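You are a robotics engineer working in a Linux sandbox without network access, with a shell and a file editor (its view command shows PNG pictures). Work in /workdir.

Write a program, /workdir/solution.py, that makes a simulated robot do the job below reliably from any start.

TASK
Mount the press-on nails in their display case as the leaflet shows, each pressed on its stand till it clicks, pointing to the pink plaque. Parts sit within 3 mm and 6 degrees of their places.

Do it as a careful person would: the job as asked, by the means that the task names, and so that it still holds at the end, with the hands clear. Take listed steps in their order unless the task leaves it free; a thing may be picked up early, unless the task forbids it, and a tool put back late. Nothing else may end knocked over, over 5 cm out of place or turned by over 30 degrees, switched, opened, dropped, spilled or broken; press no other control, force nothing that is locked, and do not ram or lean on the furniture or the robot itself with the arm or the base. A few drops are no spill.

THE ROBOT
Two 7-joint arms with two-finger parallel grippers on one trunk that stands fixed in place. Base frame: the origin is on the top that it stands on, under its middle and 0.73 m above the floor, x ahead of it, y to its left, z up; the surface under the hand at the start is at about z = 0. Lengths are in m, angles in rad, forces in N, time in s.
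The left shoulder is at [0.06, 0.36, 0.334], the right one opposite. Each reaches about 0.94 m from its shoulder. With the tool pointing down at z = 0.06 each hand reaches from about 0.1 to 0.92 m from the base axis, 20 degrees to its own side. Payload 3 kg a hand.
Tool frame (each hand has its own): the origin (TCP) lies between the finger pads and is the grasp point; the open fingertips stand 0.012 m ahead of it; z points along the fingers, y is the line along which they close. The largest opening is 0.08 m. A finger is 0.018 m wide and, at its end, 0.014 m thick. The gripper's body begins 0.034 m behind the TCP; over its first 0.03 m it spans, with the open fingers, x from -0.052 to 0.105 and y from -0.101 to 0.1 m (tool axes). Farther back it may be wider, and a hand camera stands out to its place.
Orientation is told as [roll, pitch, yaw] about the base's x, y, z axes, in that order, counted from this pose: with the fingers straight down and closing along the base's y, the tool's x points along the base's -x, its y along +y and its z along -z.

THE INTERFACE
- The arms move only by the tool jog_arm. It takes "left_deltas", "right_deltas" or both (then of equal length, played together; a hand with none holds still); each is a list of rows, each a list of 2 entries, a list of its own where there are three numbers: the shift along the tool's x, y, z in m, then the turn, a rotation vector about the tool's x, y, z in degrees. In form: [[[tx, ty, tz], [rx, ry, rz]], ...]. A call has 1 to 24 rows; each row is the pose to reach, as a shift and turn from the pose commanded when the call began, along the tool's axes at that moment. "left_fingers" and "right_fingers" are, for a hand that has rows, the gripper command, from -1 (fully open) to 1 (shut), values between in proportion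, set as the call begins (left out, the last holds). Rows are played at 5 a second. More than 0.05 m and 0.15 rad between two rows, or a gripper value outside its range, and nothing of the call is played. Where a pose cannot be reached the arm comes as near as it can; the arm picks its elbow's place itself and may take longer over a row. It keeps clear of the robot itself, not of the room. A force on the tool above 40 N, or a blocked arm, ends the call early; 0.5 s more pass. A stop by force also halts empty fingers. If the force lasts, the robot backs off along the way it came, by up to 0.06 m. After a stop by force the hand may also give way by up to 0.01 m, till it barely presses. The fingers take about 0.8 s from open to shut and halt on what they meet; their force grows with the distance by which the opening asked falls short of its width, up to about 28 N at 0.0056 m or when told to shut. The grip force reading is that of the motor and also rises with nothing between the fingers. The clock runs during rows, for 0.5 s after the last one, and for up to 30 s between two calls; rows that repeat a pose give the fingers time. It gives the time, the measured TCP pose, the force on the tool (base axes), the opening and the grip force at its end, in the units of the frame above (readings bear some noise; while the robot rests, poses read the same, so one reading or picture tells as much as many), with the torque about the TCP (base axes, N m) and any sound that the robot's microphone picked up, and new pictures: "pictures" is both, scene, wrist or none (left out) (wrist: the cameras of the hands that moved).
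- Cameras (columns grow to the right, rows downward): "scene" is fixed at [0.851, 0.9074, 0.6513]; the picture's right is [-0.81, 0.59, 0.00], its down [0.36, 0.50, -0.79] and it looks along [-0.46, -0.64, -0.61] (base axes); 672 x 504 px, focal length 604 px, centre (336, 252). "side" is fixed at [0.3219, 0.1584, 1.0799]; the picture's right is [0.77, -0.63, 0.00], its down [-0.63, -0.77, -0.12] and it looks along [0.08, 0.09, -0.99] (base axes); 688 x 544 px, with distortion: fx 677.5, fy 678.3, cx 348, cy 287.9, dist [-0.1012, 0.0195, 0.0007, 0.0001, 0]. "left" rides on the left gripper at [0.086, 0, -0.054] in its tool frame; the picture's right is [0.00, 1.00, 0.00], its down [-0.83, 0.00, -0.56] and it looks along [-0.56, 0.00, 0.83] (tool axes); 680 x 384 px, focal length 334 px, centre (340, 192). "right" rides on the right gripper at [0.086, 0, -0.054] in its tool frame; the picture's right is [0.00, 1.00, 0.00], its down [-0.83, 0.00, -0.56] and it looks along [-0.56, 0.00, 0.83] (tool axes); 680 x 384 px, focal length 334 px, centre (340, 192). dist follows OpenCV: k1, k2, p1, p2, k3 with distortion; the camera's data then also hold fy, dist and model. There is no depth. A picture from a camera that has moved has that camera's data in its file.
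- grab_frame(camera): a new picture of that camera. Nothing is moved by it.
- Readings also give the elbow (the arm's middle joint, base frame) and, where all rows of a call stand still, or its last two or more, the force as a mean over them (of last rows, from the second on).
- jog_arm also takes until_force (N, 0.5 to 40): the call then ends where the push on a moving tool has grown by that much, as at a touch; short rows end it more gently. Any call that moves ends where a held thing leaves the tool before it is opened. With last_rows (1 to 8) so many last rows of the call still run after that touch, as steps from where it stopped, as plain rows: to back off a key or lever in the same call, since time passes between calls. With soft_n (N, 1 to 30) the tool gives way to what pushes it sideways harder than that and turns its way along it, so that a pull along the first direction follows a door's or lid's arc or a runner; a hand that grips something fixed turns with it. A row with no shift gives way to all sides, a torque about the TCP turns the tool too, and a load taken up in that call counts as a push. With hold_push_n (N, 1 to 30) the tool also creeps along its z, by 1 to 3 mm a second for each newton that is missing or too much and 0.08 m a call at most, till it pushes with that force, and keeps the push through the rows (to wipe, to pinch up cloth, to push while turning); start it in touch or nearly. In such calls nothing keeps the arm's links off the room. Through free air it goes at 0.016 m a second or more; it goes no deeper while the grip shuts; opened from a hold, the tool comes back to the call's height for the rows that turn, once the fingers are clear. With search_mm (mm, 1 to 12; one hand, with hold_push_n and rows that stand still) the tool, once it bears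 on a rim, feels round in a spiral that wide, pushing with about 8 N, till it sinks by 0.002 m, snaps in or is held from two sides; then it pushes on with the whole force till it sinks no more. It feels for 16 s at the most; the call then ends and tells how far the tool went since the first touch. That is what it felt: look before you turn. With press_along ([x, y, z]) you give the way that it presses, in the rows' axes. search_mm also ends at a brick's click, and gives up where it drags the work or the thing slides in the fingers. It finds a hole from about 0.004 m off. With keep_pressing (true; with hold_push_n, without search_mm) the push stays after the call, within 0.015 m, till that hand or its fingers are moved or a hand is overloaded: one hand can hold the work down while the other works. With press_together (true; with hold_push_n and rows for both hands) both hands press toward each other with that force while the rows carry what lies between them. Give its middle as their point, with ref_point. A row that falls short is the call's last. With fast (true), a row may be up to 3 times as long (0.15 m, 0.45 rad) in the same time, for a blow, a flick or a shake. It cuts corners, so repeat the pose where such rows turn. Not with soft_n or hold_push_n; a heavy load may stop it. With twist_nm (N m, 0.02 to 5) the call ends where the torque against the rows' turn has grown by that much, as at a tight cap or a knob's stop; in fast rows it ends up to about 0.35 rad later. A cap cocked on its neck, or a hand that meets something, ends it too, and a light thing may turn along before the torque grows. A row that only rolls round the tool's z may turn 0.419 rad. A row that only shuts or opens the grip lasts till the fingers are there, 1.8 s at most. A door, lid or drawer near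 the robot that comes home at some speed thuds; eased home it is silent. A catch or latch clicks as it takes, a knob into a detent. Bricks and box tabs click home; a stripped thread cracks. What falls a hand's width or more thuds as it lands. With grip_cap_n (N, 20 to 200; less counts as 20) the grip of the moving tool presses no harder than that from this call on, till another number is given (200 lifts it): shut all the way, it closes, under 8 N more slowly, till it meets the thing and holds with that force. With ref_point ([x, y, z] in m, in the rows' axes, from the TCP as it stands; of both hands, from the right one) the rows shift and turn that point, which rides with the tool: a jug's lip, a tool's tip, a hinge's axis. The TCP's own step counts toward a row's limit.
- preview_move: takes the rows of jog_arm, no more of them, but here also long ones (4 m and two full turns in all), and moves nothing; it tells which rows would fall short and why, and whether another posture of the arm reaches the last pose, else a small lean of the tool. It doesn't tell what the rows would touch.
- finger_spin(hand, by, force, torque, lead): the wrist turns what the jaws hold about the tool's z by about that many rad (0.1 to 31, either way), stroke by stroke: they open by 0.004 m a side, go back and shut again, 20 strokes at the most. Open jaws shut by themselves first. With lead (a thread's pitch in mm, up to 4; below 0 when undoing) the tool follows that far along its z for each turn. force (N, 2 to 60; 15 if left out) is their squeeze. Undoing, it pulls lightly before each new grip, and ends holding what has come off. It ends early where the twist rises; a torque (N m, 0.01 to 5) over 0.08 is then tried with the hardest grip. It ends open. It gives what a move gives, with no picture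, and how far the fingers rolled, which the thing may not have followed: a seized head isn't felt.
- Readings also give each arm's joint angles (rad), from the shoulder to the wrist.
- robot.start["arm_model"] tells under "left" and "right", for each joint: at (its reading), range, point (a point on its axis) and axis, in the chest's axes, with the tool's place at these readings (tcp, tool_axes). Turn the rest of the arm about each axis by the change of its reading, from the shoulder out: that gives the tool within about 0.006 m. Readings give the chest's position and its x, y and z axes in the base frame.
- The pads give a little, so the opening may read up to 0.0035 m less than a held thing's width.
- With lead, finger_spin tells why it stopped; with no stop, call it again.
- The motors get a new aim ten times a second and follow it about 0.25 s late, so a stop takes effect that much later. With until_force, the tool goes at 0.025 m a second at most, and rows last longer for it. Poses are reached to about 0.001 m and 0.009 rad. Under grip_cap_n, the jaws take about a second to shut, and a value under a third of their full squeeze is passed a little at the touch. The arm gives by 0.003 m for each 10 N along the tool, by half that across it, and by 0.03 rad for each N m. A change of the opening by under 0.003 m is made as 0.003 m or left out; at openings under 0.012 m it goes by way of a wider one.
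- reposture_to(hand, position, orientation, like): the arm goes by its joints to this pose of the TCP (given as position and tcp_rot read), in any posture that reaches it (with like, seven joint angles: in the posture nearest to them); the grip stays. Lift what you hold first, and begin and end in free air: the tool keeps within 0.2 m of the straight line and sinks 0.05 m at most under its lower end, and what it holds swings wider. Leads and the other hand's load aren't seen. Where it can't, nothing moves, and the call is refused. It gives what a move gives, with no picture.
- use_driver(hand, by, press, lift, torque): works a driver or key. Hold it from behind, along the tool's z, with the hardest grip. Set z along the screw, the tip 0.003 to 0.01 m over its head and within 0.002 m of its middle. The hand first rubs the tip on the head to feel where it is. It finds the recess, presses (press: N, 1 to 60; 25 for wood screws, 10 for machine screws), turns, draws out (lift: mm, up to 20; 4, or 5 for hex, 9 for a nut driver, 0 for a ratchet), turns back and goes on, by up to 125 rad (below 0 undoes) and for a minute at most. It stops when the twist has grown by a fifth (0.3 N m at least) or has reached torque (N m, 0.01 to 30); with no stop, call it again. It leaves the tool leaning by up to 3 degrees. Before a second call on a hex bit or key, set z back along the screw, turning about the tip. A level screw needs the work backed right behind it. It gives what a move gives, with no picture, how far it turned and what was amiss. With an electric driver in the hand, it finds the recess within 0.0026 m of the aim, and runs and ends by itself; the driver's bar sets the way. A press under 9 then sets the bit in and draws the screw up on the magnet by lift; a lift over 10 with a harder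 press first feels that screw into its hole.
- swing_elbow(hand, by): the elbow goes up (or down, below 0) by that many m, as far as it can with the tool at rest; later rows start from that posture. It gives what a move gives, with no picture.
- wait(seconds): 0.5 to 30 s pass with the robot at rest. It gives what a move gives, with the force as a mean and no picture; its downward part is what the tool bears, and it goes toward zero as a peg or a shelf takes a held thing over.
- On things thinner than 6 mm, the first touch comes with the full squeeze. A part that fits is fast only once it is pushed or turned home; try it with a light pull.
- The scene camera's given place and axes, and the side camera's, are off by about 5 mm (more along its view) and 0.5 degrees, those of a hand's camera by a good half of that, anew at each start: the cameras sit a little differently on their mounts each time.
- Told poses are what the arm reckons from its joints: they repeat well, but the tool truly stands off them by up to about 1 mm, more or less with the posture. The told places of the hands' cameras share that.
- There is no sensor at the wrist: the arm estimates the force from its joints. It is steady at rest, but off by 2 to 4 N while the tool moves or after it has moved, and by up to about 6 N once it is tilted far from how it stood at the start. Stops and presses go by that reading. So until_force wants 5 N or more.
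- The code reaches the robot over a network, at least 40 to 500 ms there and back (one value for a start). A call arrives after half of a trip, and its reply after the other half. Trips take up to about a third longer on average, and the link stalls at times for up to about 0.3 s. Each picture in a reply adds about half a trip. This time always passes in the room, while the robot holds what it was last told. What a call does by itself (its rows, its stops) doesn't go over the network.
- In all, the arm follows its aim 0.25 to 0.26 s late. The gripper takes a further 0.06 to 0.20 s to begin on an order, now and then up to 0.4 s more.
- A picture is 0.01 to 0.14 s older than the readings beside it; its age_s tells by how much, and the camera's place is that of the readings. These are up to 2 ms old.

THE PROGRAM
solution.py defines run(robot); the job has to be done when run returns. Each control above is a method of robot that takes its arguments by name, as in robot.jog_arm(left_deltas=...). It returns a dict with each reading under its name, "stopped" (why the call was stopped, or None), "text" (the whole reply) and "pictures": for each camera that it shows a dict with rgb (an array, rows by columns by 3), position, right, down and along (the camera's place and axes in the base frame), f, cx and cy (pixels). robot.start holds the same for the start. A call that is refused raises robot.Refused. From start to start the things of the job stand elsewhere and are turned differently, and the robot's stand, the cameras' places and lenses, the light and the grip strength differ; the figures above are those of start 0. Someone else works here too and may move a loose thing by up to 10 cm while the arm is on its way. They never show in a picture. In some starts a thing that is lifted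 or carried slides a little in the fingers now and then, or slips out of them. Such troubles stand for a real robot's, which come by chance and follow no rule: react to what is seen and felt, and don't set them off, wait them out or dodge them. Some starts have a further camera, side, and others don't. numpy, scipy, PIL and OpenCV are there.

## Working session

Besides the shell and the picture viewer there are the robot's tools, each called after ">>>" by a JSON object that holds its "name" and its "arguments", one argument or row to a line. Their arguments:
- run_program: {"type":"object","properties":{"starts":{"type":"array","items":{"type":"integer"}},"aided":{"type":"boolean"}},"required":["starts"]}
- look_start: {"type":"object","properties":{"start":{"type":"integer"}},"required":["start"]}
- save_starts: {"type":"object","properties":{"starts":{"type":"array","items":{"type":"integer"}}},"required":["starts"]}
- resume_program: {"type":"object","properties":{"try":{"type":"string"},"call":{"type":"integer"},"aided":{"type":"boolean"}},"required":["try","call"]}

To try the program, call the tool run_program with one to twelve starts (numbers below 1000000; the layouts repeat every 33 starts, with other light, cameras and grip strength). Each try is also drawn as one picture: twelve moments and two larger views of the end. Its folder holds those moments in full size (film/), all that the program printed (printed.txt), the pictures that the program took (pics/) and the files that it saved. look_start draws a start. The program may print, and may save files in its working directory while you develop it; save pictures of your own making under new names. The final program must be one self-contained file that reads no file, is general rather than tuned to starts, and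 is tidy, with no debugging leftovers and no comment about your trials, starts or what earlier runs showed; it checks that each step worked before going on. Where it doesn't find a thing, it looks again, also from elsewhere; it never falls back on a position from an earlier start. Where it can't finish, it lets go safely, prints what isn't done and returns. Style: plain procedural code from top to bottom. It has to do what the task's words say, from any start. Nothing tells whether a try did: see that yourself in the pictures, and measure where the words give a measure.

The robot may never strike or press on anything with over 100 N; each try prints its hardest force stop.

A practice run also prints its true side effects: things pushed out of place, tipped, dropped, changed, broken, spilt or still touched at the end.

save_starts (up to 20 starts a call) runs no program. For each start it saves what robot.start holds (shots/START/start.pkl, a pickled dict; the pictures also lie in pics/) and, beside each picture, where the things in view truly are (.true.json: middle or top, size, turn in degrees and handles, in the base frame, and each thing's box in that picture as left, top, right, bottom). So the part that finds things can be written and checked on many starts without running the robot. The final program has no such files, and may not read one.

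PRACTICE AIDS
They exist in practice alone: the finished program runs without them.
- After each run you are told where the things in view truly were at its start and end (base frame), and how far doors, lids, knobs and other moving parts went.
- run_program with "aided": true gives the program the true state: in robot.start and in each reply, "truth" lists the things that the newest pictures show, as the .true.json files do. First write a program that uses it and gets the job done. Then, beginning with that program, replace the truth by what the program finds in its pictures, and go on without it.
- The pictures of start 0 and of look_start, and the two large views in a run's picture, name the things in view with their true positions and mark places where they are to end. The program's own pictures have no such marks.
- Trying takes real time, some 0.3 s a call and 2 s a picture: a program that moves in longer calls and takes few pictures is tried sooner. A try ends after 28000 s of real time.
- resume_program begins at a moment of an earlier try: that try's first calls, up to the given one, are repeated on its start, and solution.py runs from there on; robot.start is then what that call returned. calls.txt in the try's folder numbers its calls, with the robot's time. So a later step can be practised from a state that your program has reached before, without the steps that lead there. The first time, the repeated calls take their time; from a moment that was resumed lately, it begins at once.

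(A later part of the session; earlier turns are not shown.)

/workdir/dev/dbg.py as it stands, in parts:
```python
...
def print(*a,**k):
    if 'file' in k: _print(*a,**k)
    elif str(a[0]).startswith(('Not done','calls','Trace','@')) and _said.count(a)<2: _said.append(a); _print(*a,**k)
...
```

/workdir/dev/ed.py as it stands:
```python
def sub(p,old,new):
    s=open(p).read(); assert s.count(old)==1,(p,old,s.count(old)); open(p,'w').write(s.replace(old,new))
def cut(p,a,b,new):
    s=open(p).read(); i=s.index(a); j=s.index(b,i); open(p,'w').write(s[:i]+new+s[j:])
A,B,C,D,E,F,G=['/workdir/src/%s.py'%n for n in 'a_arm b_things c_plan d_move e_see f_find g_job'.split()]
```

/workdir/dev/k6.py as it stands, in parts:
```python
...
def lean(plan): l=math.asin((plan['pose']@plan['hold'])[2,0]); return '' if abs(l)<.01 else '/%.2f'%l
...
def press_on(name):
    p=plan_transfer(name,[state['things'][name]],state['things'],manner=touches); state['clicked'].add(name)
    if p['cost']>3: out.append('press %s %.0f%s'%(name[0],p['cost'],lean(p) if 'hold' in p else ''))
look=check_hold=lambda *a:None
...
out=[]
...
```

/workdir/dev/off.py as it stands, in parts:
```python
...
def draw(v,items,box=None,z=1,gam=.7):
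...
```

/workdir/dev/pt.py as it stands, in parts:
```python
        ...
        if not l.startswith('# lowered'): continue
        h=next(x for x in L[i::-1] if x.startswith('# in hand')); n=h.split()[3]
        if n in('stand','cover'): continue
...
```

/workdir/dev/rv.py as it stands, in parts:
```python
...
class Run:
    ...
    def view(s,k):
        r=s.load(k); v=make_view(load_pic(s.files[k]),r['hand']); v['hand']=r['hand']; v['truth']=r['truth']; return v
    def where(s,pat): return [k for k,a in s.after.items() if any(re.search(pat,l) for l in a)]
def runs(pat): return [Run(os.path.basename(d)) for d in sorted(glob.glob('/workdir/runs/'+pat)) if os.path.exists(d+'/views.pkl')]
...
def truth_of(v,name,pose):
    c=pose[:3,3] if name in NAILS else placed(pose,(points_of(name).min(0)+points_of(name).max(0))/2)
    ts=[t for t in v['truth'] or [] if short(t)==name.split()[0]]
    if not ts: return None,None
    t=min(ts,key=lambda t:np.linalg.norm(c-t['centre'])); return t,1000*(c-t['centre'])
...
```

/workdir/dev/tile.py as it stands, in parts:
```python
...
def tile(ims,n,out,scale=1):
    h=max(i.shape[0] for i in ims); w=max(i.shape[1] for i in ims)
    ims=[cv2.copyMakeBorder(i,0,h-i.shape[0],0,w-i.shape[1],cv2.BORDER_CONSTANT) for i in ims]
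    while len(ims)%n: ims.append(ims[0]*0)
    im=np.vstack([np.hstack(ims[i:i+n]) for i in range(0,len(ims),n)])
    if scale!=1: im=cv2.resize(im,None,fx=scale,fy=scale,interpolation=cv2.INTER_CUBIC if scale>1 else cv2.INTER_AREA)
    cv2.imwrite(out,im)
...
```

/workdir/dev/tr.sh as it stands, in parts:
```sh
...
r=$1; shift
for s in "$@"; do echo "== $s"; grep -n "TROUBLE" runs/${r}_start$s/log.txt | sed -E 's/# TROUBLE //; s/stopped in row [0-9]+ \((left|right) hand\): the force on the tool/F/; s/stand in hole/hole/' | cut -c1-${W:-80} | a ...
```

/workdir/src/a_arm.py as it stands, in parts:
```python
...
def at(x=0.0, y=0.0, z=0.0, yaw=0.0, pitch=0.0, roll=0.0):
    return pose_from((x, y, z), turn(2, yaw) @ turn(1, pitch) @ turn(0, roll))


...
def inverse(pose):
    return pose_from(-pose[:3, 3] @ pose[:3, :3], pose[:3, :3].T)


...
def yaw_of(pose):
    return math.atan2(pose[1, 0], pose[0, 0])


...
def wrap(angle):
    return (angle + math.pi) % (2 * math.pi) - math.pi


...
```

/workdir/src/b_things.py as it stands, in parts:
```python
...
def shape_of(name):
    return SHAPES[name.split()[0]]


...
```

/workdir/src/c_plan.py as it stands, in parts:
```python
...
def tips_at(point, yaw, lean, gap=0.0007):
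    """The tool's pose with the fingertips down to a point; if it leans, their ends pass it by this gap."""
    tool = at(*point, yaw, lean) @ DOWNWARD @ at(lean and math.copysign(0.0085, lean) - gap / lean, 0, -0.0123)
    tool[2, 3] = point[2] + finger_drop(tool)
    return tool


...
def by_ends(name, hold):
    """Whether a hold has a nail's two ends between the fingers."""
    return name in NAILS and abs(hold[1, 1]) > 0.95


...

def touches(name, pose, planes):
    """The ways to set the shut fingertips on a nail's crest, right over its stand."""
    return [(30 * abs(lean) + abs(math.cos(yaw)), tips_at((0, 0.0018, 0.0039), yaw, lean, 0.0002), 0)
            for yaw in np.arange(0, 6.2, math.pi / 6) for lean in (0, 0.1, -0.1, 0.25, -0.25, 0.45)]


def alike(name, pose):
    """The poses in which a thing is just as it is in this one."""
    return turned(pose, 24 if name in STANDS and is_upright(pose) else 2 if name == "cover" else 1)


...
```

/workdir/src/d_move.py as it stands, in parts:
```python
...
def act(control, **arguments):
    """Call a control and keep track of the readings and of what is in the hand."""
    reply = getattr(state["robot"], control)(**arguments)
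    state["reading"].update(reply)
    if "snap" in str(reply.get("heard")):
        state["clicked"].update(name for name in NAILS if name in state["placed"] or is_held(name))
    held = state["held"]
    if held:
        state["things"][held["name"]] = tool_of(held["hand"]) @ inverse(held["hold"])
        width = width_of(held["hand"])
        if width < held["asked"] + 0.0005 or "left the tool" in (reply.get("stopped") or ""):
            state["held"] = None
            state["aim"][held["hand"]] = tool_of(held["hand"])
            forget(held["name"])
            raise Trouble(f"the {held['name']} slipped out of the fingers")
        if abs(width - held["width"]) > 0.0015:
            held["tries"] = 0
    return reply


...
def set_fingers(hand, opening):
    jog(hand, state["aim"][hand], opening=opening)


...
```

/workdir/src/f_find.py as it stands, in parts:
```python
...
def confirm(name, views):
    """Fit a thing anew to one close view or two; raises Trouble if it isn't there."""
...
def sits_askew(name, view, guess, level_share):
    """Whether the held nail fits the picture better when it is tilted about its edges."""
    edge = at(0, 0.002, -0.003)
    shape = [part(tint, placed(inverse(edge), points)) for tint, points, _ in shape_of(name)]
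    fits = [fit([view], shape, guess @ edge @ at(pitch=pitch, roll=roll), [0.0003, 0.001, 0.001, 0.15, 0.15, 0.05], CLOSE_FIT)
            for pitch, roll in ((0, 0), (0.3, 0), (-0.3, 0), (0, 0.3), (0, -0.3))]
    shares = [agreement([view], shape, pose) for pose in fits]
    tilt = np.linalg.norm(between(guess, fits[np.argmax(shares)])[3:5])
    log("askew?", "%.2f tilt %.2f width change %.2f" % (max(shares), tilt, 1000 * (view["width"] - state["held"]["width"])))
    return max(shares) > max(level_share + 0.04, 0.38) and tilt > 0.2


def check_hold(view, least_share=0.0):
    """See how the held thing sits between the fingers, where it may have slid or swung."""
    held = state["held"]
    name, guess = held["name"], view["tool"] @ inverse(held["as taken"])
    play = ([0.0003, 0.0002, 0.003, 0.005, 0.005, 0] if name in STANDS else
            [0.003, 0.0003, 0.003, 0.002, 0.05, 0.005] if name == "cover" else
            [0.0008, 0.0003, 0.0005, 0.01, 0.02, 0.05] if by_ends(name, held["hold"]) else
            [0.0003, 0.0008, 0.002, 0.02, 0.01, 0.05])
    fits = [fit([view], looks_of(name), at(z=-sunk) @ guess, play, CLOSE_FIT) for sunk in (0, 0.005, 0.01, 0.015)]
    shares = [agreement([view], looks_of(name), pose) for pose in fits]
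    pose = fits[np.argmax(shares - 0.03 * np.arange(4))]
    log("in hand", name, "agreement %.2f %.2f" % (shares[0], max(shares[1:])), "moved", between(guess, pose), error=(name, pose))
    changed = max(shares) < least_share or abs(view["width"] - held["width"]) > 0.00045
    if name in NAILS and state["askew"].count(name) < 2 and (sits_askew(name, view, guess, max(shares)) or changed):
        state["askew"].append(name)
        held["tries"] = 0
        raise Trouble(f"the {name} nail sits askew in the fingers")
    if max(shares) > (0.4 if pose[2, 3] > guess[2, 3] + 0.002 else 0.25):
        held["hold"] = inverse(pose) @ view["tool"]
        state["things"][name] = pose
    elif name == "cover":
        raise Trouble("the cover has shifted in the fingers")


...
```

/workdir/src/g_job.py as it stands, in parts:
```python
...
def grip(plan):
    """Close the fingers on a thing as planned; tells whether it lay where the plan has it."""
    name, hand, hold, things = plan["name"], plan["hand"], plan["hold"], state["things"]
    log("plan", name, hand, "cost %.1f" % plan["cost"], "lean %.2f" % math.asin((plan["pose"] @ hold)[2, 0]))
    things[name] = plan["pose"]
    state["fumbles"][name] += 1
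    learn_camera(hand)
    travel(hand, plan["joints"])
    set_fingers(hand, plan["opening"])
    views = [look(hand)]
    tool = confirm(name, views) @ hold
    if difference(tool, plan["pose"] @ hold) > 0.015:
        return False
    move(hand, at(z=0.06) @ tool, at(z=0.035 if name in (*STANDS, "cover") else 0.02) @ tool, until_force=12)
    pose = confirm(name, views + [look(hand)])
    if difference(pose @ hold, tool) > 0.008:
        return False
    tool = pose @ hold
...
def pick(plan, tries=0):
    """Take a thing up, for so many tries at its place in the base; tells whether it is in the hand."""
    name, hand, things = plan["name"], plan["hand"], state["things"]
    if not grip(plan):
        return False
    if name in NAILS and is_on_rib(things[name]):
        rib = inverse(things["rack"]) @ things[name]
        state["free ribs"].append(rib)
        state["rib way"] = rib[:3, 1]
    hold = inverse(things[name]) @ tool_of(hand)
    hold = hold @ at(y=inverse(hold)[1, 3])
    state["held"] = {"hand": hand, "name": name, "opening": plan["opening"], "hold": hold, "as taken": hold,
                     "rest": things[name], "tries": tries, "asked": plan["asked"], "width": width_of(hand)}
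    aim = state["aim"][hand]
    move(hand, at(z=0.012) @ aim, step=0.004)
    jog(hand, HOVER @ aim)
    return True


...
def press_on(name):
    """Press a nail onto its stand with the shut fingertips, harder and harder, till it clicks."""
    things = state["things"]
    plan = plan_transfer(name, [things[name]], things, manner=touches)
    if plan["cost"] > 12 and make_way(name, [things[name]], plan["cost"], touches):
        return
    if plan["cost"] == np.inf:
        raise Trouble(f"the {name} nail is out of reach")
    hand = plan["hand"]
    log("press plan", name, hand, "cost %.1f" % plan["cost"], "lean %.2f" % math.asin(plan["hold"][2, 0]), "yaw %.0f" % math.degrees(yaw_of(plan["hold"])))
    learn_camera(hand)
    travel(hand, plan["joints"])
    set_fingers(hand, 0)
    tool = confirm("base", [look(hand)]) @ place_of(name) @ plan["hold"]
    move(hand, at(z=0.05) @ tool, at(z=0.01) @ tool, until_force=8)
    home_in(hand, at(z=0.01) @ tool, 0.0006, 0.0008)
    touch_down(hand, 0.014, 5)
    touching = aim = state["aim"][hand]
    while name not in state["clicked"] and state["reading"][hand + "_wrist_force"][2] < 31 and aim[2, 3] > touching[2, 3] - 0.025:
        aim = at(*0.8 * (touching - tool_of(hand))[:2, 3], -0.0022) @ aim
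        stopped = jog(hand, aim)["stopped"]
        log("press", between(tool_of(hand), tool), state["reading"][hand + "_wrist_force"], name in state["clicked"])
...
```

```bash
cd /workdir && cat dev/tr.sh dev/ln.sh; for s in 330 333 334 338 339 345 346 350 353 356 358 361; do echo "== $s: $(grep -n TROUBLE runs/044_start$s/log.txt | sed 's/# TROUBLE //; s/stand in hole /h/; s/ nail the / /; s/ out of the fingers//; s/ in the fingers//' | cut -c1-70 | tr '\n' ';')"; done
```

```text
#!/bin/bash
# tr.sh run start... : troubles, repeated ones folded
r=$1; shift
for s in "$@"; do echo "== $s"; grep -n "TROUBLE" runs/${r}_start$s/log.txt | sed -E 's/# TROUBLE //; s/stopped in row [0-9]+ \((left|right) hand\): the force on the tool/F/; s/stand in hole/hole/' | cut -c1-${W:-80} | awk -F: '{k=$0; sub(/^[0-9]+:/,"",k); if(k==p){n++}else{if(NR>1)printf "%s%s | ",q,(n>1?" x"n:""); q=$0;p=k;n=1}} END{if(NR)print q,(n>1?" x"n:"")}' | cut -c1-${M:-900}; done
#!/bin/bash
# ln.sh run from to : compact log lines
sed -n "$2,$3p" runs/$1/log.txt | grep -v -E "^# (fits|guesses)${V:+|$V}" | sed -E "s/'(left|right)_//g; s/jog_arm/jog/; s/reposture_to/rep/; s/; the commanded pose.*//; s/, /,/g; s/'like': \[[^]]*\]//; s/'position': \[[^]]*\],//; s/ w ([0-9.]+) \[[^]]*\]/ w \1/; s/'?deltas': //; s/,\[[^]]*\]\]\)/)/; s/ -> [0-9.]+//; s/agreement //; s/true tilt/T/; s/ mm / /; s/ deg//; s/stopped in row [0-9]+ \([a-z ]*\): the force on the tool/F/; s/changed by as much as was asked//; s/'until_force'/uf/; s/ \[\]$//" | cut -c1-${W:-150}
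== 330: 
== 333: 
== 334: 734:white right hand fell short: out of reach;746:white right hand fell short: out of reach;757:white right hand fell short: out of reach;822:white white nail sits askew;1067:green green nail sits askew;1197:green green nail didn't click;1248:green green nail sits askew;1345:green green isn't in its place;1382:green right arm was stopped on its way: stopped (left hand): the ;1415:green right arm was stopped on its way: stopped (left hand): the ;1458:green green is out of reach;1508:green green isn't where it was;1542:green right arm was stopped on its way: stopped (left hand): the ;1593:green right hand fell short: stopped in row 6 (right hand): the f;
== 338: 774:cover the cover isn't where it was;
== 339: 
== 345: 177:h3 the stand 0 slipped;588:blue blue isn't in its place;777:purple purple nail sits askew;
== 346: 550:purple purple nail sits askew;
== 350: 205:h2 the stand 4 doesn't go in;252:h2 the stand 4 doesn't go in;526:red red nail didn't click;688:blue blue nail didn't click;835:blue blue nail didn't click;879:blue blue nail sits askew;985:blue blue nail didn't click;1038:blue blue nail sits askew;1145:blue blue nail didn't click;1312:blue blue nail didn't click;
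== 353: 414:blue blue nail sits askew;839:cover the cover doesn't go in;912:cover the cover doesn't go in;
== 356: 86:h1 the left hand fell short: out of reach;492:blue blue nail sits askew;548:blue blue nail sits askew;632:blue blue isn't in its place;739:white place for the white is out of reach;912:white white isn't in its place;1090:green green nail sits askew;1152:green green nail sits askew;
== 358: 292:red nail there is no clear way for the right arm;618:purple purple nail sits askew;684:purple purple nail sits askew;839:green green nail sits askew;
== 361: 688:green green nail didn't click;734:green green nail sits askew;850:green green nail didn't click;902:green fingers didn't get the green;925:green green is out of reach;946:green green is out of reach;967:green green is out of reach;988:green green is out of reach;1009:green green is out of reach;1030:green green is out of reach;1051:green green is out of reach;
```

```bash
cd /workdir && grep -h -B2 "TROUBLE.*askew" runs/044_start*/log.txt | grep -v "TROUBLE\|^--" | sed 's/# in hand //; s/agreement //; s/# askew? //; s/ moved.*deg\]//; s/width change/dw/' | paste - - | cut -c1-140 | head -20; cd dev; cat pt.py | head -20; python3 pt.py 044 | cut -c1-420 | head -14
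```

```text
white 0.25 0.04 | err -1.4 -0.6 -0.0 yaw -4 tilt 0 true tilt 1	0.55 tilt 0.20 dw 0.00
green 0.33 0.03 | err -1.2 0.5 0.8 yaw 0 tilt 1 true tilt 0	0.62 tilt 0.53 dw 0.00
green 0.38 0.23 | err 1.0 -2.7 3.2 yaw -1 tilt 0 true tilt 13	0.59 tilt 0.27 dw 0.00
purple 0.11 0.02 | err -0.1 -0.2 -0.3 yaw -0 tilt 0 true tilt 1	0.30 tilt 0.13 dw 0.00
purple 0.40 0.02 | err 0.9 -1.0 0.7 yaw -2 tilt 0 true tilt 2	0.53 tilt 0.25 dw 0.00
blue 0.29 0.03 | err 0.9 -1.6 -1.3 yaw -0 tilt 0 true tilt 7	0.42 tilt 0.36 dw 0.00
blue 0.23 0.29 | err -0.8 -0.7 -2.6 yaw 2 tilt 1 true tilt 33	0.75 tilt 0.48 dw 0.00
blue 0.19 0.29 | err 0.3 -0.6 -3.2 yaw -1 tilt 0 true tilt 16	0.57 tilt 0.28 dw -0.50
blue 0.37 0.00 | err 0.5 0.3 0.1 yaw -1 tilt 0 true tilt 4	0.52 tilt 0.20 dw 0.00
blue 0.44 0.02 | err 0.2 -1.1 0.4 yaw 5 tilt 0 true tilt 1	0.74 tilt 0.20 dw 0.00
green 0.45 0.51 | err 1.5 0.2 -2.5 yaw -0 tilt 1 true tilt 0	0.56 tilt 0.23 dw 0.00
green 0.41 0.33 | err 0.7 -0.1 0.9 yaw 6 tilt 0 true tilt 2	0.62 tilt 0.21 dw 0.00
purple 0.00 0.01 | err -0.9 0.3 -0.0 yaw -1 tilt 0 true tilt 4	0.00 tilt 0.00 dw 0.00
purple 0.00 0.03 | err -0.3 1.0 0.0 yaw -0 tilt 0 true tilt 3	0.01 tilt 0.30 dw 0.00
green 0.39 0.00 | err -1.4 0.9 0.0 yaw -0 tilt 1 true tilt 1	0.52 tilt 0.28 dw 0.00
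green 0.47 0.51 | err 1.2 -0.5 -2.3 yaw -2 tilt 0 true tilt 14	0.73 tilt 0.21 dw 0.00
# pt.py run : every resting of a nail on its stand and what came of it
import sys,glob,re
for d in sorted(glob.glob('/workdir/runs/%s_*/log.txt'%sys.argv[1])):
    L=open(d).read().split('\n'); out=[]
    for i,l in enumerate(L):
        if not l.startswith('# lowered'): continue
        h=next(x for x in L[i::-1] if x.startswith('# in hand')); n=h.split()[3]
        if n in('stand','cover'): continue
        s='%s@%d T%s z%s'%(n[0],i,h.split()[-1],l.split('[')[1].split()[2]); last=None; F=0
        for x in L[i+1:]:
            if x.startswith('# placed '+n): v=x.split('[')[1].split(); s+=' (%s,%s,%s T%s)'%(v[0],v[1],v[6],x.split()[-1]) if not last else ' y%s'%v[6]
            if x.startswith('# press plan'): s+=' L'+x.split()[8].replace('0.00','0').replace('-0 ','0')
            if x.startswith('# press ['): last=x; F=max(F,eval(x[x.rindex('['):x.rindex(']')+1])[2])
            if 'snap' in x: s+=' SNAP%d'%F; last=x
            if 'TROUBLE' in x: s+=' !'+x[-22:]; break
            if x.startswith(('# plan','# make')) or last and x.startswith('# placed'): break
        if len(sys.argv)<3 or '!' in s or 'SNAP' not in s: out.append(s)
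    if out: print(d.split('start')[1].split('/')[0],'; '.join(out))
330 r@351 T0 z1.5 (-0.4,-2.0,-0.2 T0) L-0.10 SNAP9 y1.2; b@424 T2 z2.1 (-0.0,0.6,0.6 T0) L-0 SNAP12 y-0.3; w@519 T1 z1.1 (0.0,0.8,0.6 T0) L-0 SNAP20 y-0.9; p@593 T2 z1.5 (0.5,0.6,-0.5 T0) L-0 SNAP12 y-0.2; g@663 T1 z0.1 (0.1,-1.7,0.5 T0) L-0 SNAP15 y0.7
333 r@347 T1 z0.9 (0.1,-0.5,-0.2 T0); b@447 T2 z1.0 (0.4,-0.7,0.8 T0); w@526 T1 z1.0 (-0.5,-0.5,-0.8 T0); p@594 T1 z0.3 (0.1,0.1,-0.0 T0) L0.25 SNAP10 y0.5; g@660 T1 z0.4 (-0.1,-0.5,0.3 T0) L-0 SNAP15 y-0.3
334 r@489 T1 z1.0 (-0.1,-1.8,0.1 T0) L-0.10 SNAP13 y0.2; b@582 T2 z2.1 (-0.0,-2.1,-4.0 T0) L-0.10 SNAP32 y-4.0; w@896 T1 z0.8 (0.2,0.2,-1.8 T0) (1.9,-1.6,-3.7 T0) L-0.10 SNAP11 y-2.4; p@999 T9 z2.9 (0.0,-1.4,0.9 T0) L-0.10 SNAP7 y0.9; g@1154 T2 z0.5 (0.1,-1.5,0.0 T0); g@1327 T2 z-3.3 (-0.3,-1.0,0.5 T1) (-1.2,-0.5,-2.6 T1) !een isn't in its place
338 r@394 T1 z1.5 (0.1,0.1,0.2 T0) L-0 SNAP19 y0.3; b@472 T1 z0.5 (0.0,-0.2,0.5 T0) L-0 SNAP19 y1.5; w@548 T4 z0.9 (-0.1,-0.3,-0.1 T0) L-0 SNAP19 y0.2; p@623 T1 z0.2 (0.1,-0.2,-0.6 T0) L-0 SNAP16 y0.0; g@703 T1 z-0.2 (0.1,-0.7,-0.0 T0) L-0 SNAP14 y0.9
339 r@341 T1 z1.9 (-0.2,0.5,-0.9 T0) L-0 SNAP11 y-0.0; b@414 T3 z1.4 (-0.1,-0.5,-0.3 T0) L-0 SNAP12 y-0.3; w@488 T1 z2.1 (0.3,-2.0,-0.3 T0) L-0 SNAP18 y-0.0; p@563 T1 z1.4 (0.1,0.1,-0.1 T0) L-0 SNAP19 y-0.3; g@638 T1 z0.9 (-0.3,-0.1,0.5 T0) L-0 SNAP18 y-0.0
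345 r@498 T1 z2.1 (-0.4,-0.1,-2.0 T0) L-0 SNAP16 y-4.2; b@570 T5 z0.2 (0.7,-0.1,11.9 T0) (-1.1,-0.7,12.7 T0) !lue isn't in its place; b@634 T1 z0.9 (0.0,-0.4,-0.1 T0) L-0 SNAP13 y0.2; w@705 T1 z1.2 (0.2,-0.9,-0.2 T0) L-0 SNAP18 y0.5; p@845 T2 z1.8 (0.4,0.3,-3.0 T0) L-0 SNAP15 y-2.5; g@921 T8 z1.7 (0.5,0.8,5.5 T0) L-0 SNAP14 y5.1
346 r@351 T3 z2.3 (0.4,0.7,-0.3 T0) L-0 SNAP10 y-0.7; b@416 T3 z1.8 (-0.1,0.4,-0.4 T0) L-0 SNAP10 y-0.3; w@481 T1 z0.8 (0.8,-0.9,1.3 T0) L-0 SNAP19 y-0.4; p@684 T1 z1.1 (0.6,0.1,2.3 T0) L-0 SNAP15 y3.0; g@763 T3 z0.6 (0.7,1.4,2.4 T0) L-0 SNAP14 y2.2
350 r@486 T2 z2.3 (-0.1,1.0,0.6 T0) L-0.25 ! red nail didn't click; r@580 T0 z1.1 (0.3,2.5,-3.1 T0) L-0.25 SNAP11 y-0.1; b@648 T3 z2.4 (0.2,1.2,-0.2 T0) L-0.25 !blue nail didn't click; b@794 T1 z2.4 (-1.2,0.5,-1.4 T0) L-0.25 !blue nail didn't click; b@944 T1 z1.7 (-1.7,-0.2,0.4 T0) L-0.25 !blue nail didn't click; b@1104 T1 z1.9 (-1.7,-0.2,0.9 T0) L-0.25 !blue nail didn't click; b@1271 T1 z1.6 (-1.7,0.0,2.6 T0) L-0.25
353 r@347 T1 z1.8 (-0.1,0.5,-0.6 T0); b@478 T1 z0.3 (-0.2,-0.0,1.9 T0) L-0.25 SNAP18 y4.0; w@557 T2 z1.8 (-0.0,0.2,-0.3 T0) L-0 SNAP13 y-1.5; p@628 T1 z1.8 (0.0,-0.3,-0.8 T0) L-0 SNAP14 y0.0; g@697 T1 z1.1 (0.1,1.3,0.5 T0) L-0 SNAP12 y0.0
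356 r@417 T1 z1.9 (-0.0,-0.6,-0.7 T0) L-0 SNAP18 y-0.6; b@614 T1 z1.7 (-0.8,0.1,-6.2 T0) (0.2,1.7,-6.4 T0) !lue isn't in its place; b@676 T0 z1.5 (0.1,0.5,-1.0 T0) L-0 SNAP19 y-1.4; w@867 T1 z2.3 (-0.7,-0.3,-3.9 T0) L-0 SNAP14 y-8.2; w@958 T0 z-0.2 (0.1,0.1,0.4 T0); p@1004 T1 z0.5 (0.3,-0.1,-0.1 T0) L-0 SNAP15 y-0.5; g@1354 T1 z1.7 (0.1,-0.0,-2.9 T0) L-0 SNAP12 y-4.5
358 r@327 T1 z1.7 (0.4,0.8,0.5 T0) L-0 SNAP14 y-0.1; b@469 T3 z1.0 (0.1,1.1,2.0 T0) L-0.10 SNAP17 y2.6; w@547 T1 z1.5 (-0.9,1.8,-1.2 T0) L-0.25 SNAP33 y-2.2; p@752 T1 z1.4 (0.1,1.4,-2.0 T0) L-0.25 SNAP13 y-2.9; g@916 T1 z1.0 (0.4,0.7,-0.4 T0) L-0.25 SNAP16 y-0.7
361 r@344 T1 z2.2 (-0.0,1.1,0.6 T0) L-0 SNAP13 y0.1; b@417 T1 z1.8 (0.0,0.4,-0.1 T0) L-0 SNAP13 y0.0; w@489 T2 z0.4 (-0.1,-0.1,-0.6 T0) L-0 SNAP10 y-0.0; p@563 T1 z1.5 (-0.2,0.2,-1.8 T0) L-0.10 SNAP13 y-4.3; g@637 T2 z0.3 (0.0,0.5,-0.4 T0); g@806 T1 z0.5 (1.8,-0.1,-1.6 T0)
```

```bash
cd /workdir && W=170 dev/ln.sh 044_start350 622 690 | grep -v "jog\|rep \|picture" | head -40; echo; W=170 dev/ln.sh 044_start361 620 690 | grep -v "jog\|rep \|picture" | head -30; echo;  W=170 dev/ln.sh 044_start334 1154 1198 | grep -v "jog\|rep \|picture" | head -30
```

```text
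# confirm blue 0.58 moved [0.0 -0.3 0.5 -0.0 0.0 0.0] | err -0.4 1.0 0.8 yaw -1 tilt 0 T 0
# before grip [0.2 0.1 -0.1 0.0 -0.1 -0.2]
# after grip [0.2 0.1 -0.1 0.0 -0.1 -0.2] 0.0129 asked 0.0079 
# carry cost 0.6
# in hand blue 0.45 0.10 moved [-0.0 -0.0 0.2 0.4 0.0 -0.1] | err 0.9 -0.7 0.8 yaw 0 tilt 0 T 3
# askew? 0.57 tilt 0.07 width change 0.00
# confirm base 0.70 moved [-0.5 0.2 -0.1 -0.0 -0.0 -0.1] | err -0.3 -0.5 6.1 yaw 0 tilt 0 T 0
# in hand blue 0.55 0.09 moved [0.0 -0.0 0.3 0.4 0.0 -0.3] | err 0.7 -0.5 0.7 yaw -0 tilt 0 T 3
# askew? 0.50 tilt 0.04 width change 0.00
# confirm base 0.59 moved [0.0 0.1 -0.2 -0.0 -0.0 0.0] | err -0.3 -0.4 5.9 yaw 0 tilt 0 T 0
# lowered (0,0) [0.4 0.4 2.4 0.1 0.1 -0.3]
# confirm base 0.71 moved [0.1 -0.0 0.2 -0.0 0.0 -0.1] | err -0.2 -0.4 6.1 yaw 0 tilt 0 T 0
# placed blue 0.77 [0.2 1.2 0.0 0.0 0.0 -0.2] | err -0.2 -0.3 -1.4 yaw 0 tilt 0 T 0
# press plan blue right cost 9.4 lean -0.25 yaw -90
# confirm base 0.75 moved [0.1 0.2 -0.0 -0.0 0.0 0.2] | err -0.2 -0.2 6.1 yaw 0 tilt 1 T 0
# press [0.2 0.7 0.2 0.1 0.1 -0.1] [0.1,0.6,4.7] False
# press [0.1 0.7 -0.0 -0.0 0.2 -0.2] [0.1,0.9,8.2] False
# press [0.2 0.9 -0.2 -0.1 0.2 -0.2] [-0.6,-0.3,12.0] False
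# press [0.2 0.7 -0.2 -0.2 0.2 -0.1] [-0.4,0.0,15.1] False
# press [-0.2 0.8 -1.3 -0.2 0.2 -0.1] [-0.7,-1.6,18.2] False
# press [-0.8 1.0 -1.3 -0.3 0.2 -0.1] [0.1,-3.4,20.5] False
# press [-0.6 1.1 -1.4 -0.5 0.2 -0.1] [0.8,-4.0,25.7] False
# press [-0.1 1.4 -1.4 -0.6 0.3 -0.1] [1.5,-4.5,28.9] False
# press [-0.2 1.4 -1.5 -0.7 0.4 -0.1] [2.4,-5.3,31.9] False
# TROUBLE blue nail the blue nail didn't click

# carry cost 1.8
# in hand green 0.60 0.41 moved [-0.1 -0.3 0.2 0.2 0.0 0.8] | err -0.2 0.1 -0.8 yaw 0 tilt 0 T 2
# askew? 0.71 tilt 0.04 width change 0.00
# confirm base 0.67 moved [1.0 -0.3 0.7 -0.0 -0.0 -0.1] | err 0.5 0.6 6.4 yaw 0 tilt 0 T 0
# in hand green 0.64 0.43 moved [-0.1 -0.3 0.2 0.2 0.0 0.8] | err 0.6 -0.2 -0.9 yaw 0 tilt 0 T 2
# askew? 0.66 tilt 0.04 width change 0.00
# confirm base 0.62 moved [0.1 0.1 0.4 -0.0 -0.0 0.1] | err 0.6 0.5 6.7 yaw 0 tilt 0 T 0
# lowered (0,0) [0.1 0.1 0.3 0.3 0.2 0.1]
# confirm base 0.67 moved [-0.0 0.1 -0.1 -0.0 0.0 0.0] | err 0.7 0.5 6.7 yaw 0 tilt 0 T 0
# placed green 0.58 [0.0 0.5 0.0 0.0 -0.0 -0.4] | err 0.8 -0.3 -0.8 yaw 0 tilt 0 T 0
# make way green 13.9 None
# press plan green left cost 13.9 lean -0.25 yaw 150
# confirm base 0.58 moved [-0.9 -0.1 -0.1 0.0 0.0 0.3] | err 0.9 1.4 6.6 yaw 1 tilt 0 T 0
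# press [-0.4 -0.3 -1.7 0.3 -0.1 -0.1] [-0.9,0.7,8.3] False
# press [-0.3 -0.4 -1.8 0.3 -0.2 -0.1] [-0.9,1.6,10.2] False
# press [-0.3 -0.2 -2.2 0.5 -0.1 -0.0] [-1.1,1.2,14.7] False
# press [-0.3 -0.1 -2.5 0.5 0.0 -0.0] [-2.7,0.5,16.4] False
# press [-1.1 -0.9 -2.6 0.6 0.0 -0.0] [-1.7,2.4,20.0] False
# press [-1.0 -0.8 -2.7 0.6 0.0 -0.0] [-1.5,2.3,23.1] False
# press [-1.8 -0.6 -3.3 0.7 0.0 0.0] [0.0,4.5,26.6] False
# press [-2.3 -1.6 -3.4 0.8 0.0 0.0] [1.9,3.7,29.4] False
# press [-2.4 -1.7 -3.5 1.1 0.0 0.1] [4.7,2.5,32.4] False
# TROUBLE green nail the green nail didn't click

# lowered (0,0) [0.6 0.3 0.5 0.1 -0.1 -0.0]
# confirm base 0.62 moved [-0.1 0.4 0.1 0.0 -0.0 0.0] | err -0.7 0.1 7.3 yaw 0 tilt 0 T 0
# placed green 0.82 [0.1 -1.5 0.0 0.0 -0.0 0.0] | err 0.1 -0.9 -0.0 yaw 0 tilt 0 T 0
# make way green 15.3 None
# press plan green right cost 15.3 lean -0.25 yaw 120
# confirm base 0.61 moved [-0.1 -0.1 -0.1 0.0 0.0 -0.0] | err -0.7 0.3 7.2 yaw 0 tilt 0 T 0
# press [-0.5 0.1 -0.2 0.0 0.2 0.1] [0.3,0.2,2.2] False
# press [-0.2 0.9 -0.2 -0.0 0.2 0.1] [0.2,-0.8,6.4] False
# press [-0.5 0.2 -0.7 -0.3 0.1 0.1] [-0.8,0.0,9.1] False
# press [-1.0 -0.1 -1.7 -0.3 0.1 0.2] [-0.7,-1.1,11.5] False
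# press [-1.3 0.4 -1.7 -0.4 -0.2 0.1] [0.2,-2.9,15.8] False
# press [-1.6 0.9 -1.7 -0.4 -0.2 0.1] [0.0,-3.5,19.7] False
# press [-1.7 0.4 -1.9 -0.6 -0.2 0.1] [0.3,-4.3,23.4] False
# press [-1.4 0.3 -2.0 -0.7 -0.2 0.1] [1.2,-4.7,27.2] False
# press [-0.5 1.0 -2.0 -0.8 -0.2 0.2] [1.0,-5.9,32.9] False
# TROUBLE green nail the green nail didn't click
```

```bash
cd /workdir/dev
cat > /tmp/e7.py <<'EOF'
from ed import *
cut(C,'def touches(','def alike',
'''def touches(name, pose, planes):
    """The ways to set the shut fingertips, or one of the open ones, on a nail's crest, right over its stand."""
    return [(50 * abs(lean) + abs(math.cos(yaw)) + 30 * abs(aside), tips_at((0, 0.0018, 0.0039), yaw, lean, 0.0002) @ at(y=aside),
             max(2 * abs(aside) - 0.011, 0))
            for yaw in np.arange(0, 6.2, math.pi / 6) for lean in (0, 0.1, -0.1, 0.25, -0.25, 0.45)
            for aside in (0, 0.025, -0.025, 0.045, -0.045)]


''')
sub(G,'''    set_fingers(hand, 0)
    tool = confirm("base"''','''    set_fingers(hand, plan["opening"])
    tool = confirm("base"''')
sub('k6.py',"if p['cost']>3: out.append('press %s %.0f%s'%(name[0],p['cost'],lean(p) if 'hold' in p else ''))","if p['cost']>3 or p['opening']: out.append('press %s %.0f%s'%(name[0],p['cost'],lean(p)+'o'*bool(p['opening']) if 'hold' in p else ''))")
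EOF
PYTHONPATH=. python3 /tmp/e7.py; export OMP_NUM_THREADS=1; (python3 k6.py 0 3 4 20 23 | cut -c1-400) & python3 k6.py 25 28 31 27 26| cut -c1-400; wait; cat rv.py pv.py
```

```text
0 l SLIDE base r1.5 press r 4o Br4/0.30 <white inf -> 3.6 rack> SLIDE rack r1.1 14s
3 l SLIDE base l2.5 Rr4/0.30 press r 6o <blue 9.9 -> 4.7 rack> SLIDE rack l0.3 press b 15o press w 6o press p 5o press g 3o Cl3/-0.45@-0.03 18s
4 l SLIDE base l3.1 Sl4/-0.45 Sl5/0.90 <stand 0 6.8 -> 4.0 stand 0> press r 3o <blue inf -> 5.0 rack> SLIDE rack r2.3 press b 4o <white inf -> 18.7 white> Wr12/-0.30 Wr4 press w 4o press p 4o press g 6o 29s
20 l SLIDE base l4.9 press r 4o press b 3o press w 3o press p 3o press g 3o 12s
23 l SLIDE base r2.3 press r 21/-0.25o press b 5o press w 3o 15s
25 l SLIDE base r1.8 press p 3o <green 5.4 -> 5.0 rack> SLIDE rack l0.1 press g 6o 24s
28 l Rr5 press r 1o <blue inf -> 1.7 rack> SLIDE rack l0.3 <blue inf -> 10.9 blue> Br7/-0.15 press b 3o press w 4o press p 4o <green 7.2 -> 3.4 rack> SLIDE rack l0.1 press g 4o Cr6/-0.45@-0.09 33s
31 r SLIDE base l2.0 Wr5/0.45 Pr4/0.45 press p 3o press g 6o 11s
27 l Sl5/0.75 press g 3o 7s
26 r SLIDE base l8.9 <stand 3 10.4 -> 9.5 cover> Sl8/1.00 Rr5/0.45 press r 3o Br5/-0.42 press b 3o <white 5.1 -> 3.2 rack> SLIDE rack r0.3 <purple 16.2 -> 3.1 rack> SLIDE rack r0.5 Gr5/0.45 82s
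# replay of logged views
from off import *
import os
def log(*a,**k): pass
class Run:
    def __init__(s,name):
        s.d='/workdir/runs/'+name; s.recs=pickle.load(open(s.d+'/views.pkl','rb'))
        s.files=sorted((f for f in glob.glob(s.d+'/pics/*.png') if '/000_' not in f),key=lambda f:int(f.split('/')[-1].split('_')[0])); s.log=open(s.d+'/log.txt').read().split('\n')
        s.after={}; k=None
        for l in s.log:
            m=re.match(r'\d+ picture (\d+)',l)
            if m: k=int(m[1])-1; s.after[k]=[]
            elif l.startswith('#') and k is not None: s.after[k].append(l[2:])
    def load(s,k):
        r=s.recs[k]; setup([r]); state.update(pickle.loads(pickle.dumps({x:r[x] for x in ('things','placed','held','mount','table tint','reading')}))); state['last seen']={}
        return r
    def view(s,k):
        r=s.load(k); v=make_view(load_pic(s.files[k]),r['hand']); v['hand']=r['hand']; v['truth']=r['truth']; return v
    def where(s,pat): return [k for k,a in s.after.items() if any(re.search(pat,l) for l in a)]
def runs(pat): return [Run(os.path.basename(d)) for d in sorted(glob.glob('/workdir/runs/'+pat)) if os.path.exists(d+'/views.pkl')]
def short(t): return TRUE.get(t['name']) or (t['name'].split()[0] if 'tip' in t['name'] else 'stand' if t['name']=='nail stand' else t['name'])
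def truth_of(v,name,pose):
    c=pose[:3,3] if name in NAILS else placed(pose,(points_of(name).min(0)+points_of(name).max(0))/2)
    ts=[t for t in v['truth'] or [] if short(t)==name.split()[0]]
    if not ts: return None,None
    t=min(ts,key=lambda t:np.linalg.norm(c-t['centre'])); return t,1000*(c-t['centre'])
def in_tool(v,e):
    t=v['tool']; x=t[:2,0]/np.linalg.norm(t[:2,0]); return np.array([e[:2]@x,e[:2]@t[:2,1],e[2]])
# pv.py run k... : crops around the hand of logged pictures (k = picture number as in the log)
from rv import *
r=Run(sys.argv[1]); ims=[]; Z=float(os.environ.get('Z',1.5)); B=[int(x) for x in os.environ.get('B','190,110,300,240').split(',')]
for k in map(int,sys.argv[2:]):
    v=r.view(k-1); th=state['things']; items=[(looks_of(n),th[n]) for n in th if n in os.environ.get('N','').split(',')]
    ims.append(draw(v,items,B,Z))
    if os.environ.get('T'): ims.append(cv2.resize(tint_pic(v)[B[1]:B[1]+B[3],B[0]:B[0]+B[2]],None,fx=Z,fy=Z))
n=int(os.environ.get('C',3)); ims+=[0*ims[0]]*(-len(ims)%n)
cv2.imwrite('/tmp/v.png',np.vstack([np.hstack(ims[i:i+n]) for i in range(0,len(ims),n)]))
```

```bash
cd /workdir/dev && cat > eg.py <<'EOF'
from rv import *
data=[]
for r in runs(sys.argv[1]):
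    for k in r.where('^in hand (red|blue|white|purple|green)'):
        h=r.recs[k]['held']
        if h and by_ends(h['name'],h['hold']):
            v=r.view(k); n=h['name']; g=v['tool']@inverse(h['as taken']); t,e=truth_of(v,n,g)
            if t: data.append((r.d.split('start')[1],k,n,v,g,t))
pickle.dump(data,open('/tmp/ends.pkl','wb')); ims=[]
for s,k,n,v,g,t in data:
    d=(inverse(g)@np.r_[t['centre'],1])[:3]*1000
    print(s,k,n,'lean %.2f'%math.asin(v['tool'][2,0]),'true-asTaken',d.round(1),'yaw %.0f'%-math.degrees(wrap(yaw_of(g)-math.radians(t['yaw']))),'T',t.get('tilt'),'w %.1f'%(1000*v['width'])) if k%2==0 else 0
    if k%2==0: im=draw(v,[(shape_of(n),g)],[265,170,150,100],2.2); cv2.putText(im,'%s %d'%(s,k),(3,14),0,.5,(0,255,255)); ims.append(im)
tile(ims[:24],4,'/tmp/v.png')
EOF
python3 eg.py '044*' | head -40
```

```text
334 82 white lean -0.15 true-asTaken [-0.8  0.8 -1.3] yaw 5 T 1 w 27.4
334 90 white lean -0.30 true-asTaken [-1.5  0.1  0.1] yaw 4 T 1 w 27.4
334 100 white lean 0.45 true-asTaken [0.2 0.3 0.1] yaw -2 T 1 w 27.4
345 64 red lean -0.00 true-asTaken [ 0.2 -0.2 -0.2] yaw -2 T 1 w 27.5
345 102 purple lean -0.00 true-asTaken [0.6 0.4 0.7] yaw -0 T 2 w 27.5
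346 84 purple lean -0.01 true-asTaken [-1.   0.2  0.3] yaw 2 T 1 w 27.5
350 86 blue lean -0.15 true-asTaken [-0.5  0.2 -0.8] yaw -3 T 1 w 27.6
350 102 blue lean -0.15 true-asTaken [ 0.4 -0.6  0.2] yaw -2 T 1 w 27.6
350 112 blue lean 0.45 true-asTaken [ 0.  -0.  -3.5] yaw -1 T 33 w 27.6
350 120 blue lean -0.15 true-asTaken [ 0.1 -0.7 -0.6] yaw -4 T 1 w 27.6
350 140 blue lean -0.16 true-asTaken [0.5 0.  0.1] yaw -4 T 1 w 27.6
353 58 blue lean 0.46 true-asTaken [0.3 0.2 0.9] yaw 1 T 1 w 27.5
356 70 blue lean 0.01 true-asTaken [ 0.7  0.5 -0.7] yaw -4 T 1 w 27.7
356 98 white lean 0.00 true-asTaken [ 1.1  0.1 -0.6] yaw -3 T 1 w 27.7
356 154 green lean 0.01 true-asTaken [ 0.4 -0.2  0.6] yaw -2 T 2 w 27.7
361 88 green lean -0.31 true-asTaken [ 1.1 -0.4  0.8] yaw 3 T 1 w 27.8
```

View /tmp/v.png

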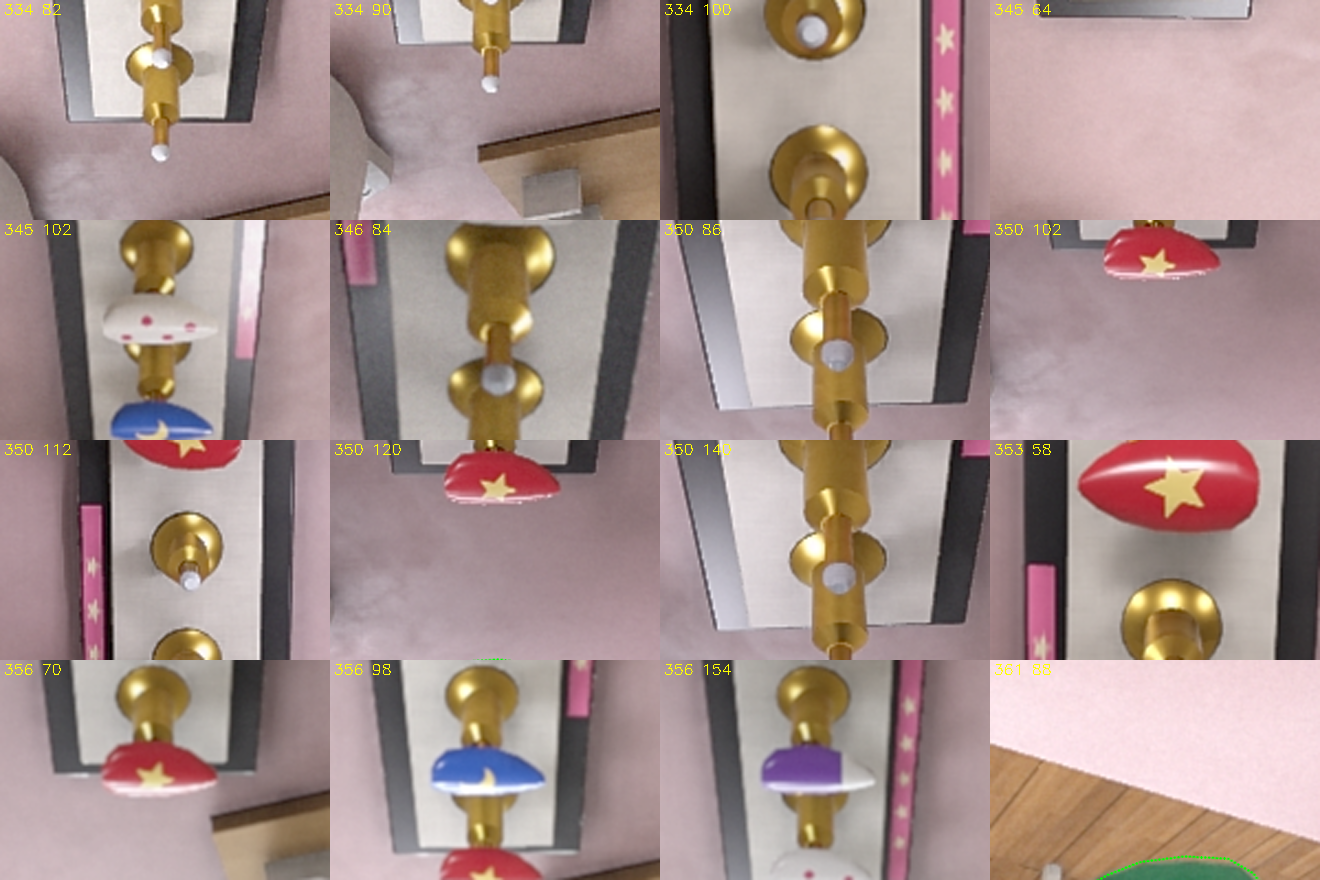

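```bash
cd /workdir/dev && sed -i 's/\[265,170,150,100\],2.2/[270,250,140,80],2.2/' eg.py && python3 eg.py '044*' >/dev/null
```

```text
(no output)
```

View /tmp/v.png

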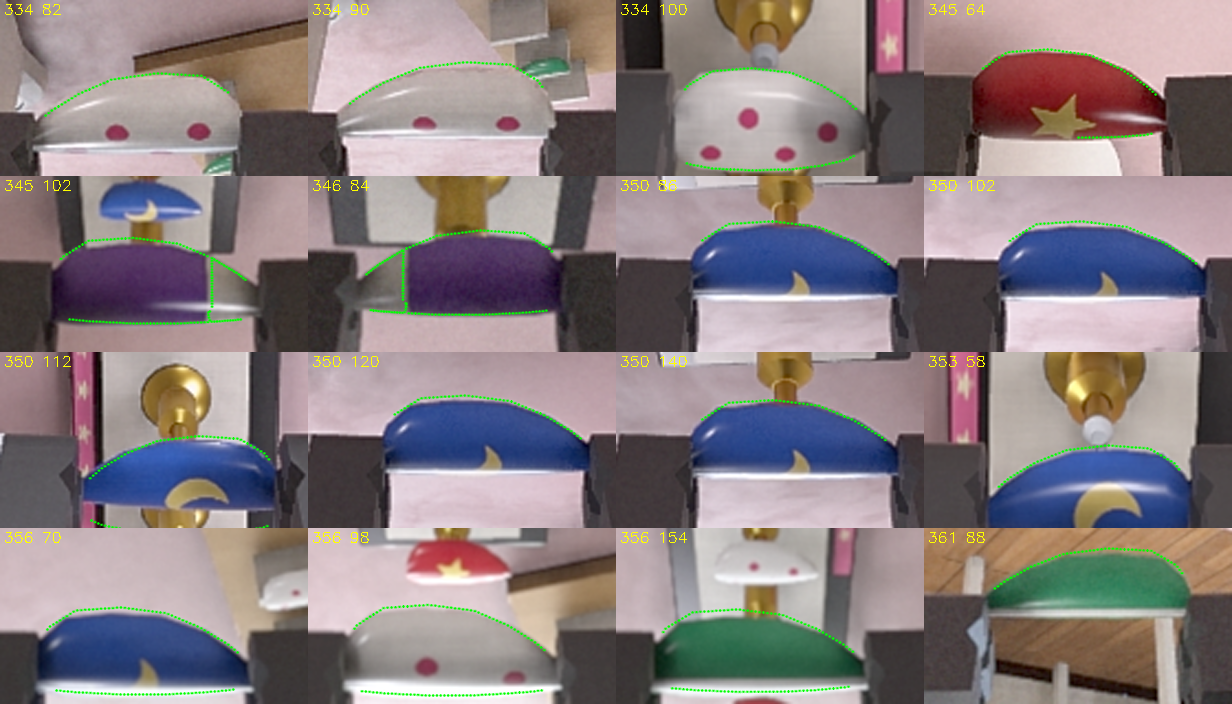

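```bash
cd /workdir && W=130 dev/ln.sh 044_start358 595 618 | grep -v "jog\|rep " | head -14; cd dev; N=purple B=250,220,180,130 Z=2 python3 pv.py 044_start358 $(sed -n '595,618p' ../runs/044_start358/log.txt | grep picture | awk '{print $3}' | tail -3)
```

```text
# confirm purple 0.72 moved [1.4 1.3 0.0 -0.0 -0.0 3.7] | err -0.6 0.4 0.4 yaw -0 tilt 0 T 0
308 picture 70 right
# confirm purple 0.65 moved [0.1 0.2 0.4 0.0 -0.0 1.2] | err -0.7 0.5 0.8 yaw 1 tilt 0 T 0
# before grip [-0.6 -0.2 0.6 0.1 -0.1 0.0]
# after grip [-0.6 -0.2 0.6 0.1 -0.1 0.0] 0.0129 asked 0.0079 
# carry cost 0.5
314 picture 71 right
# in hand purple 0.00 0.00 moved [0.0 0.0 0.0 0.0 0.0 0.0] | err -0.8 0.4 0.1 yaw -1 tilt 0 T 4
# askew? 0.00 tilt 0.00 width change 0.00
# confirm base 0.61 moved [0.5 0.7 -0.3 0.0 0.0 0.2] | err 0.1 1.7 6.3 yaw -0 tilt 0 T 0
316 picture 72 right
# in hand purple 0.00 0.01 moved [0.0 0.0 0.0 0.0 0.0 0.0] | err -0.9 0.3 -0.0 yaw -1 tilt 0 T 4
# askew? 0.00 tilt 0.00 width change 0.00
# TROUBLE purple nail the purple nail sits askew in the fingers
```

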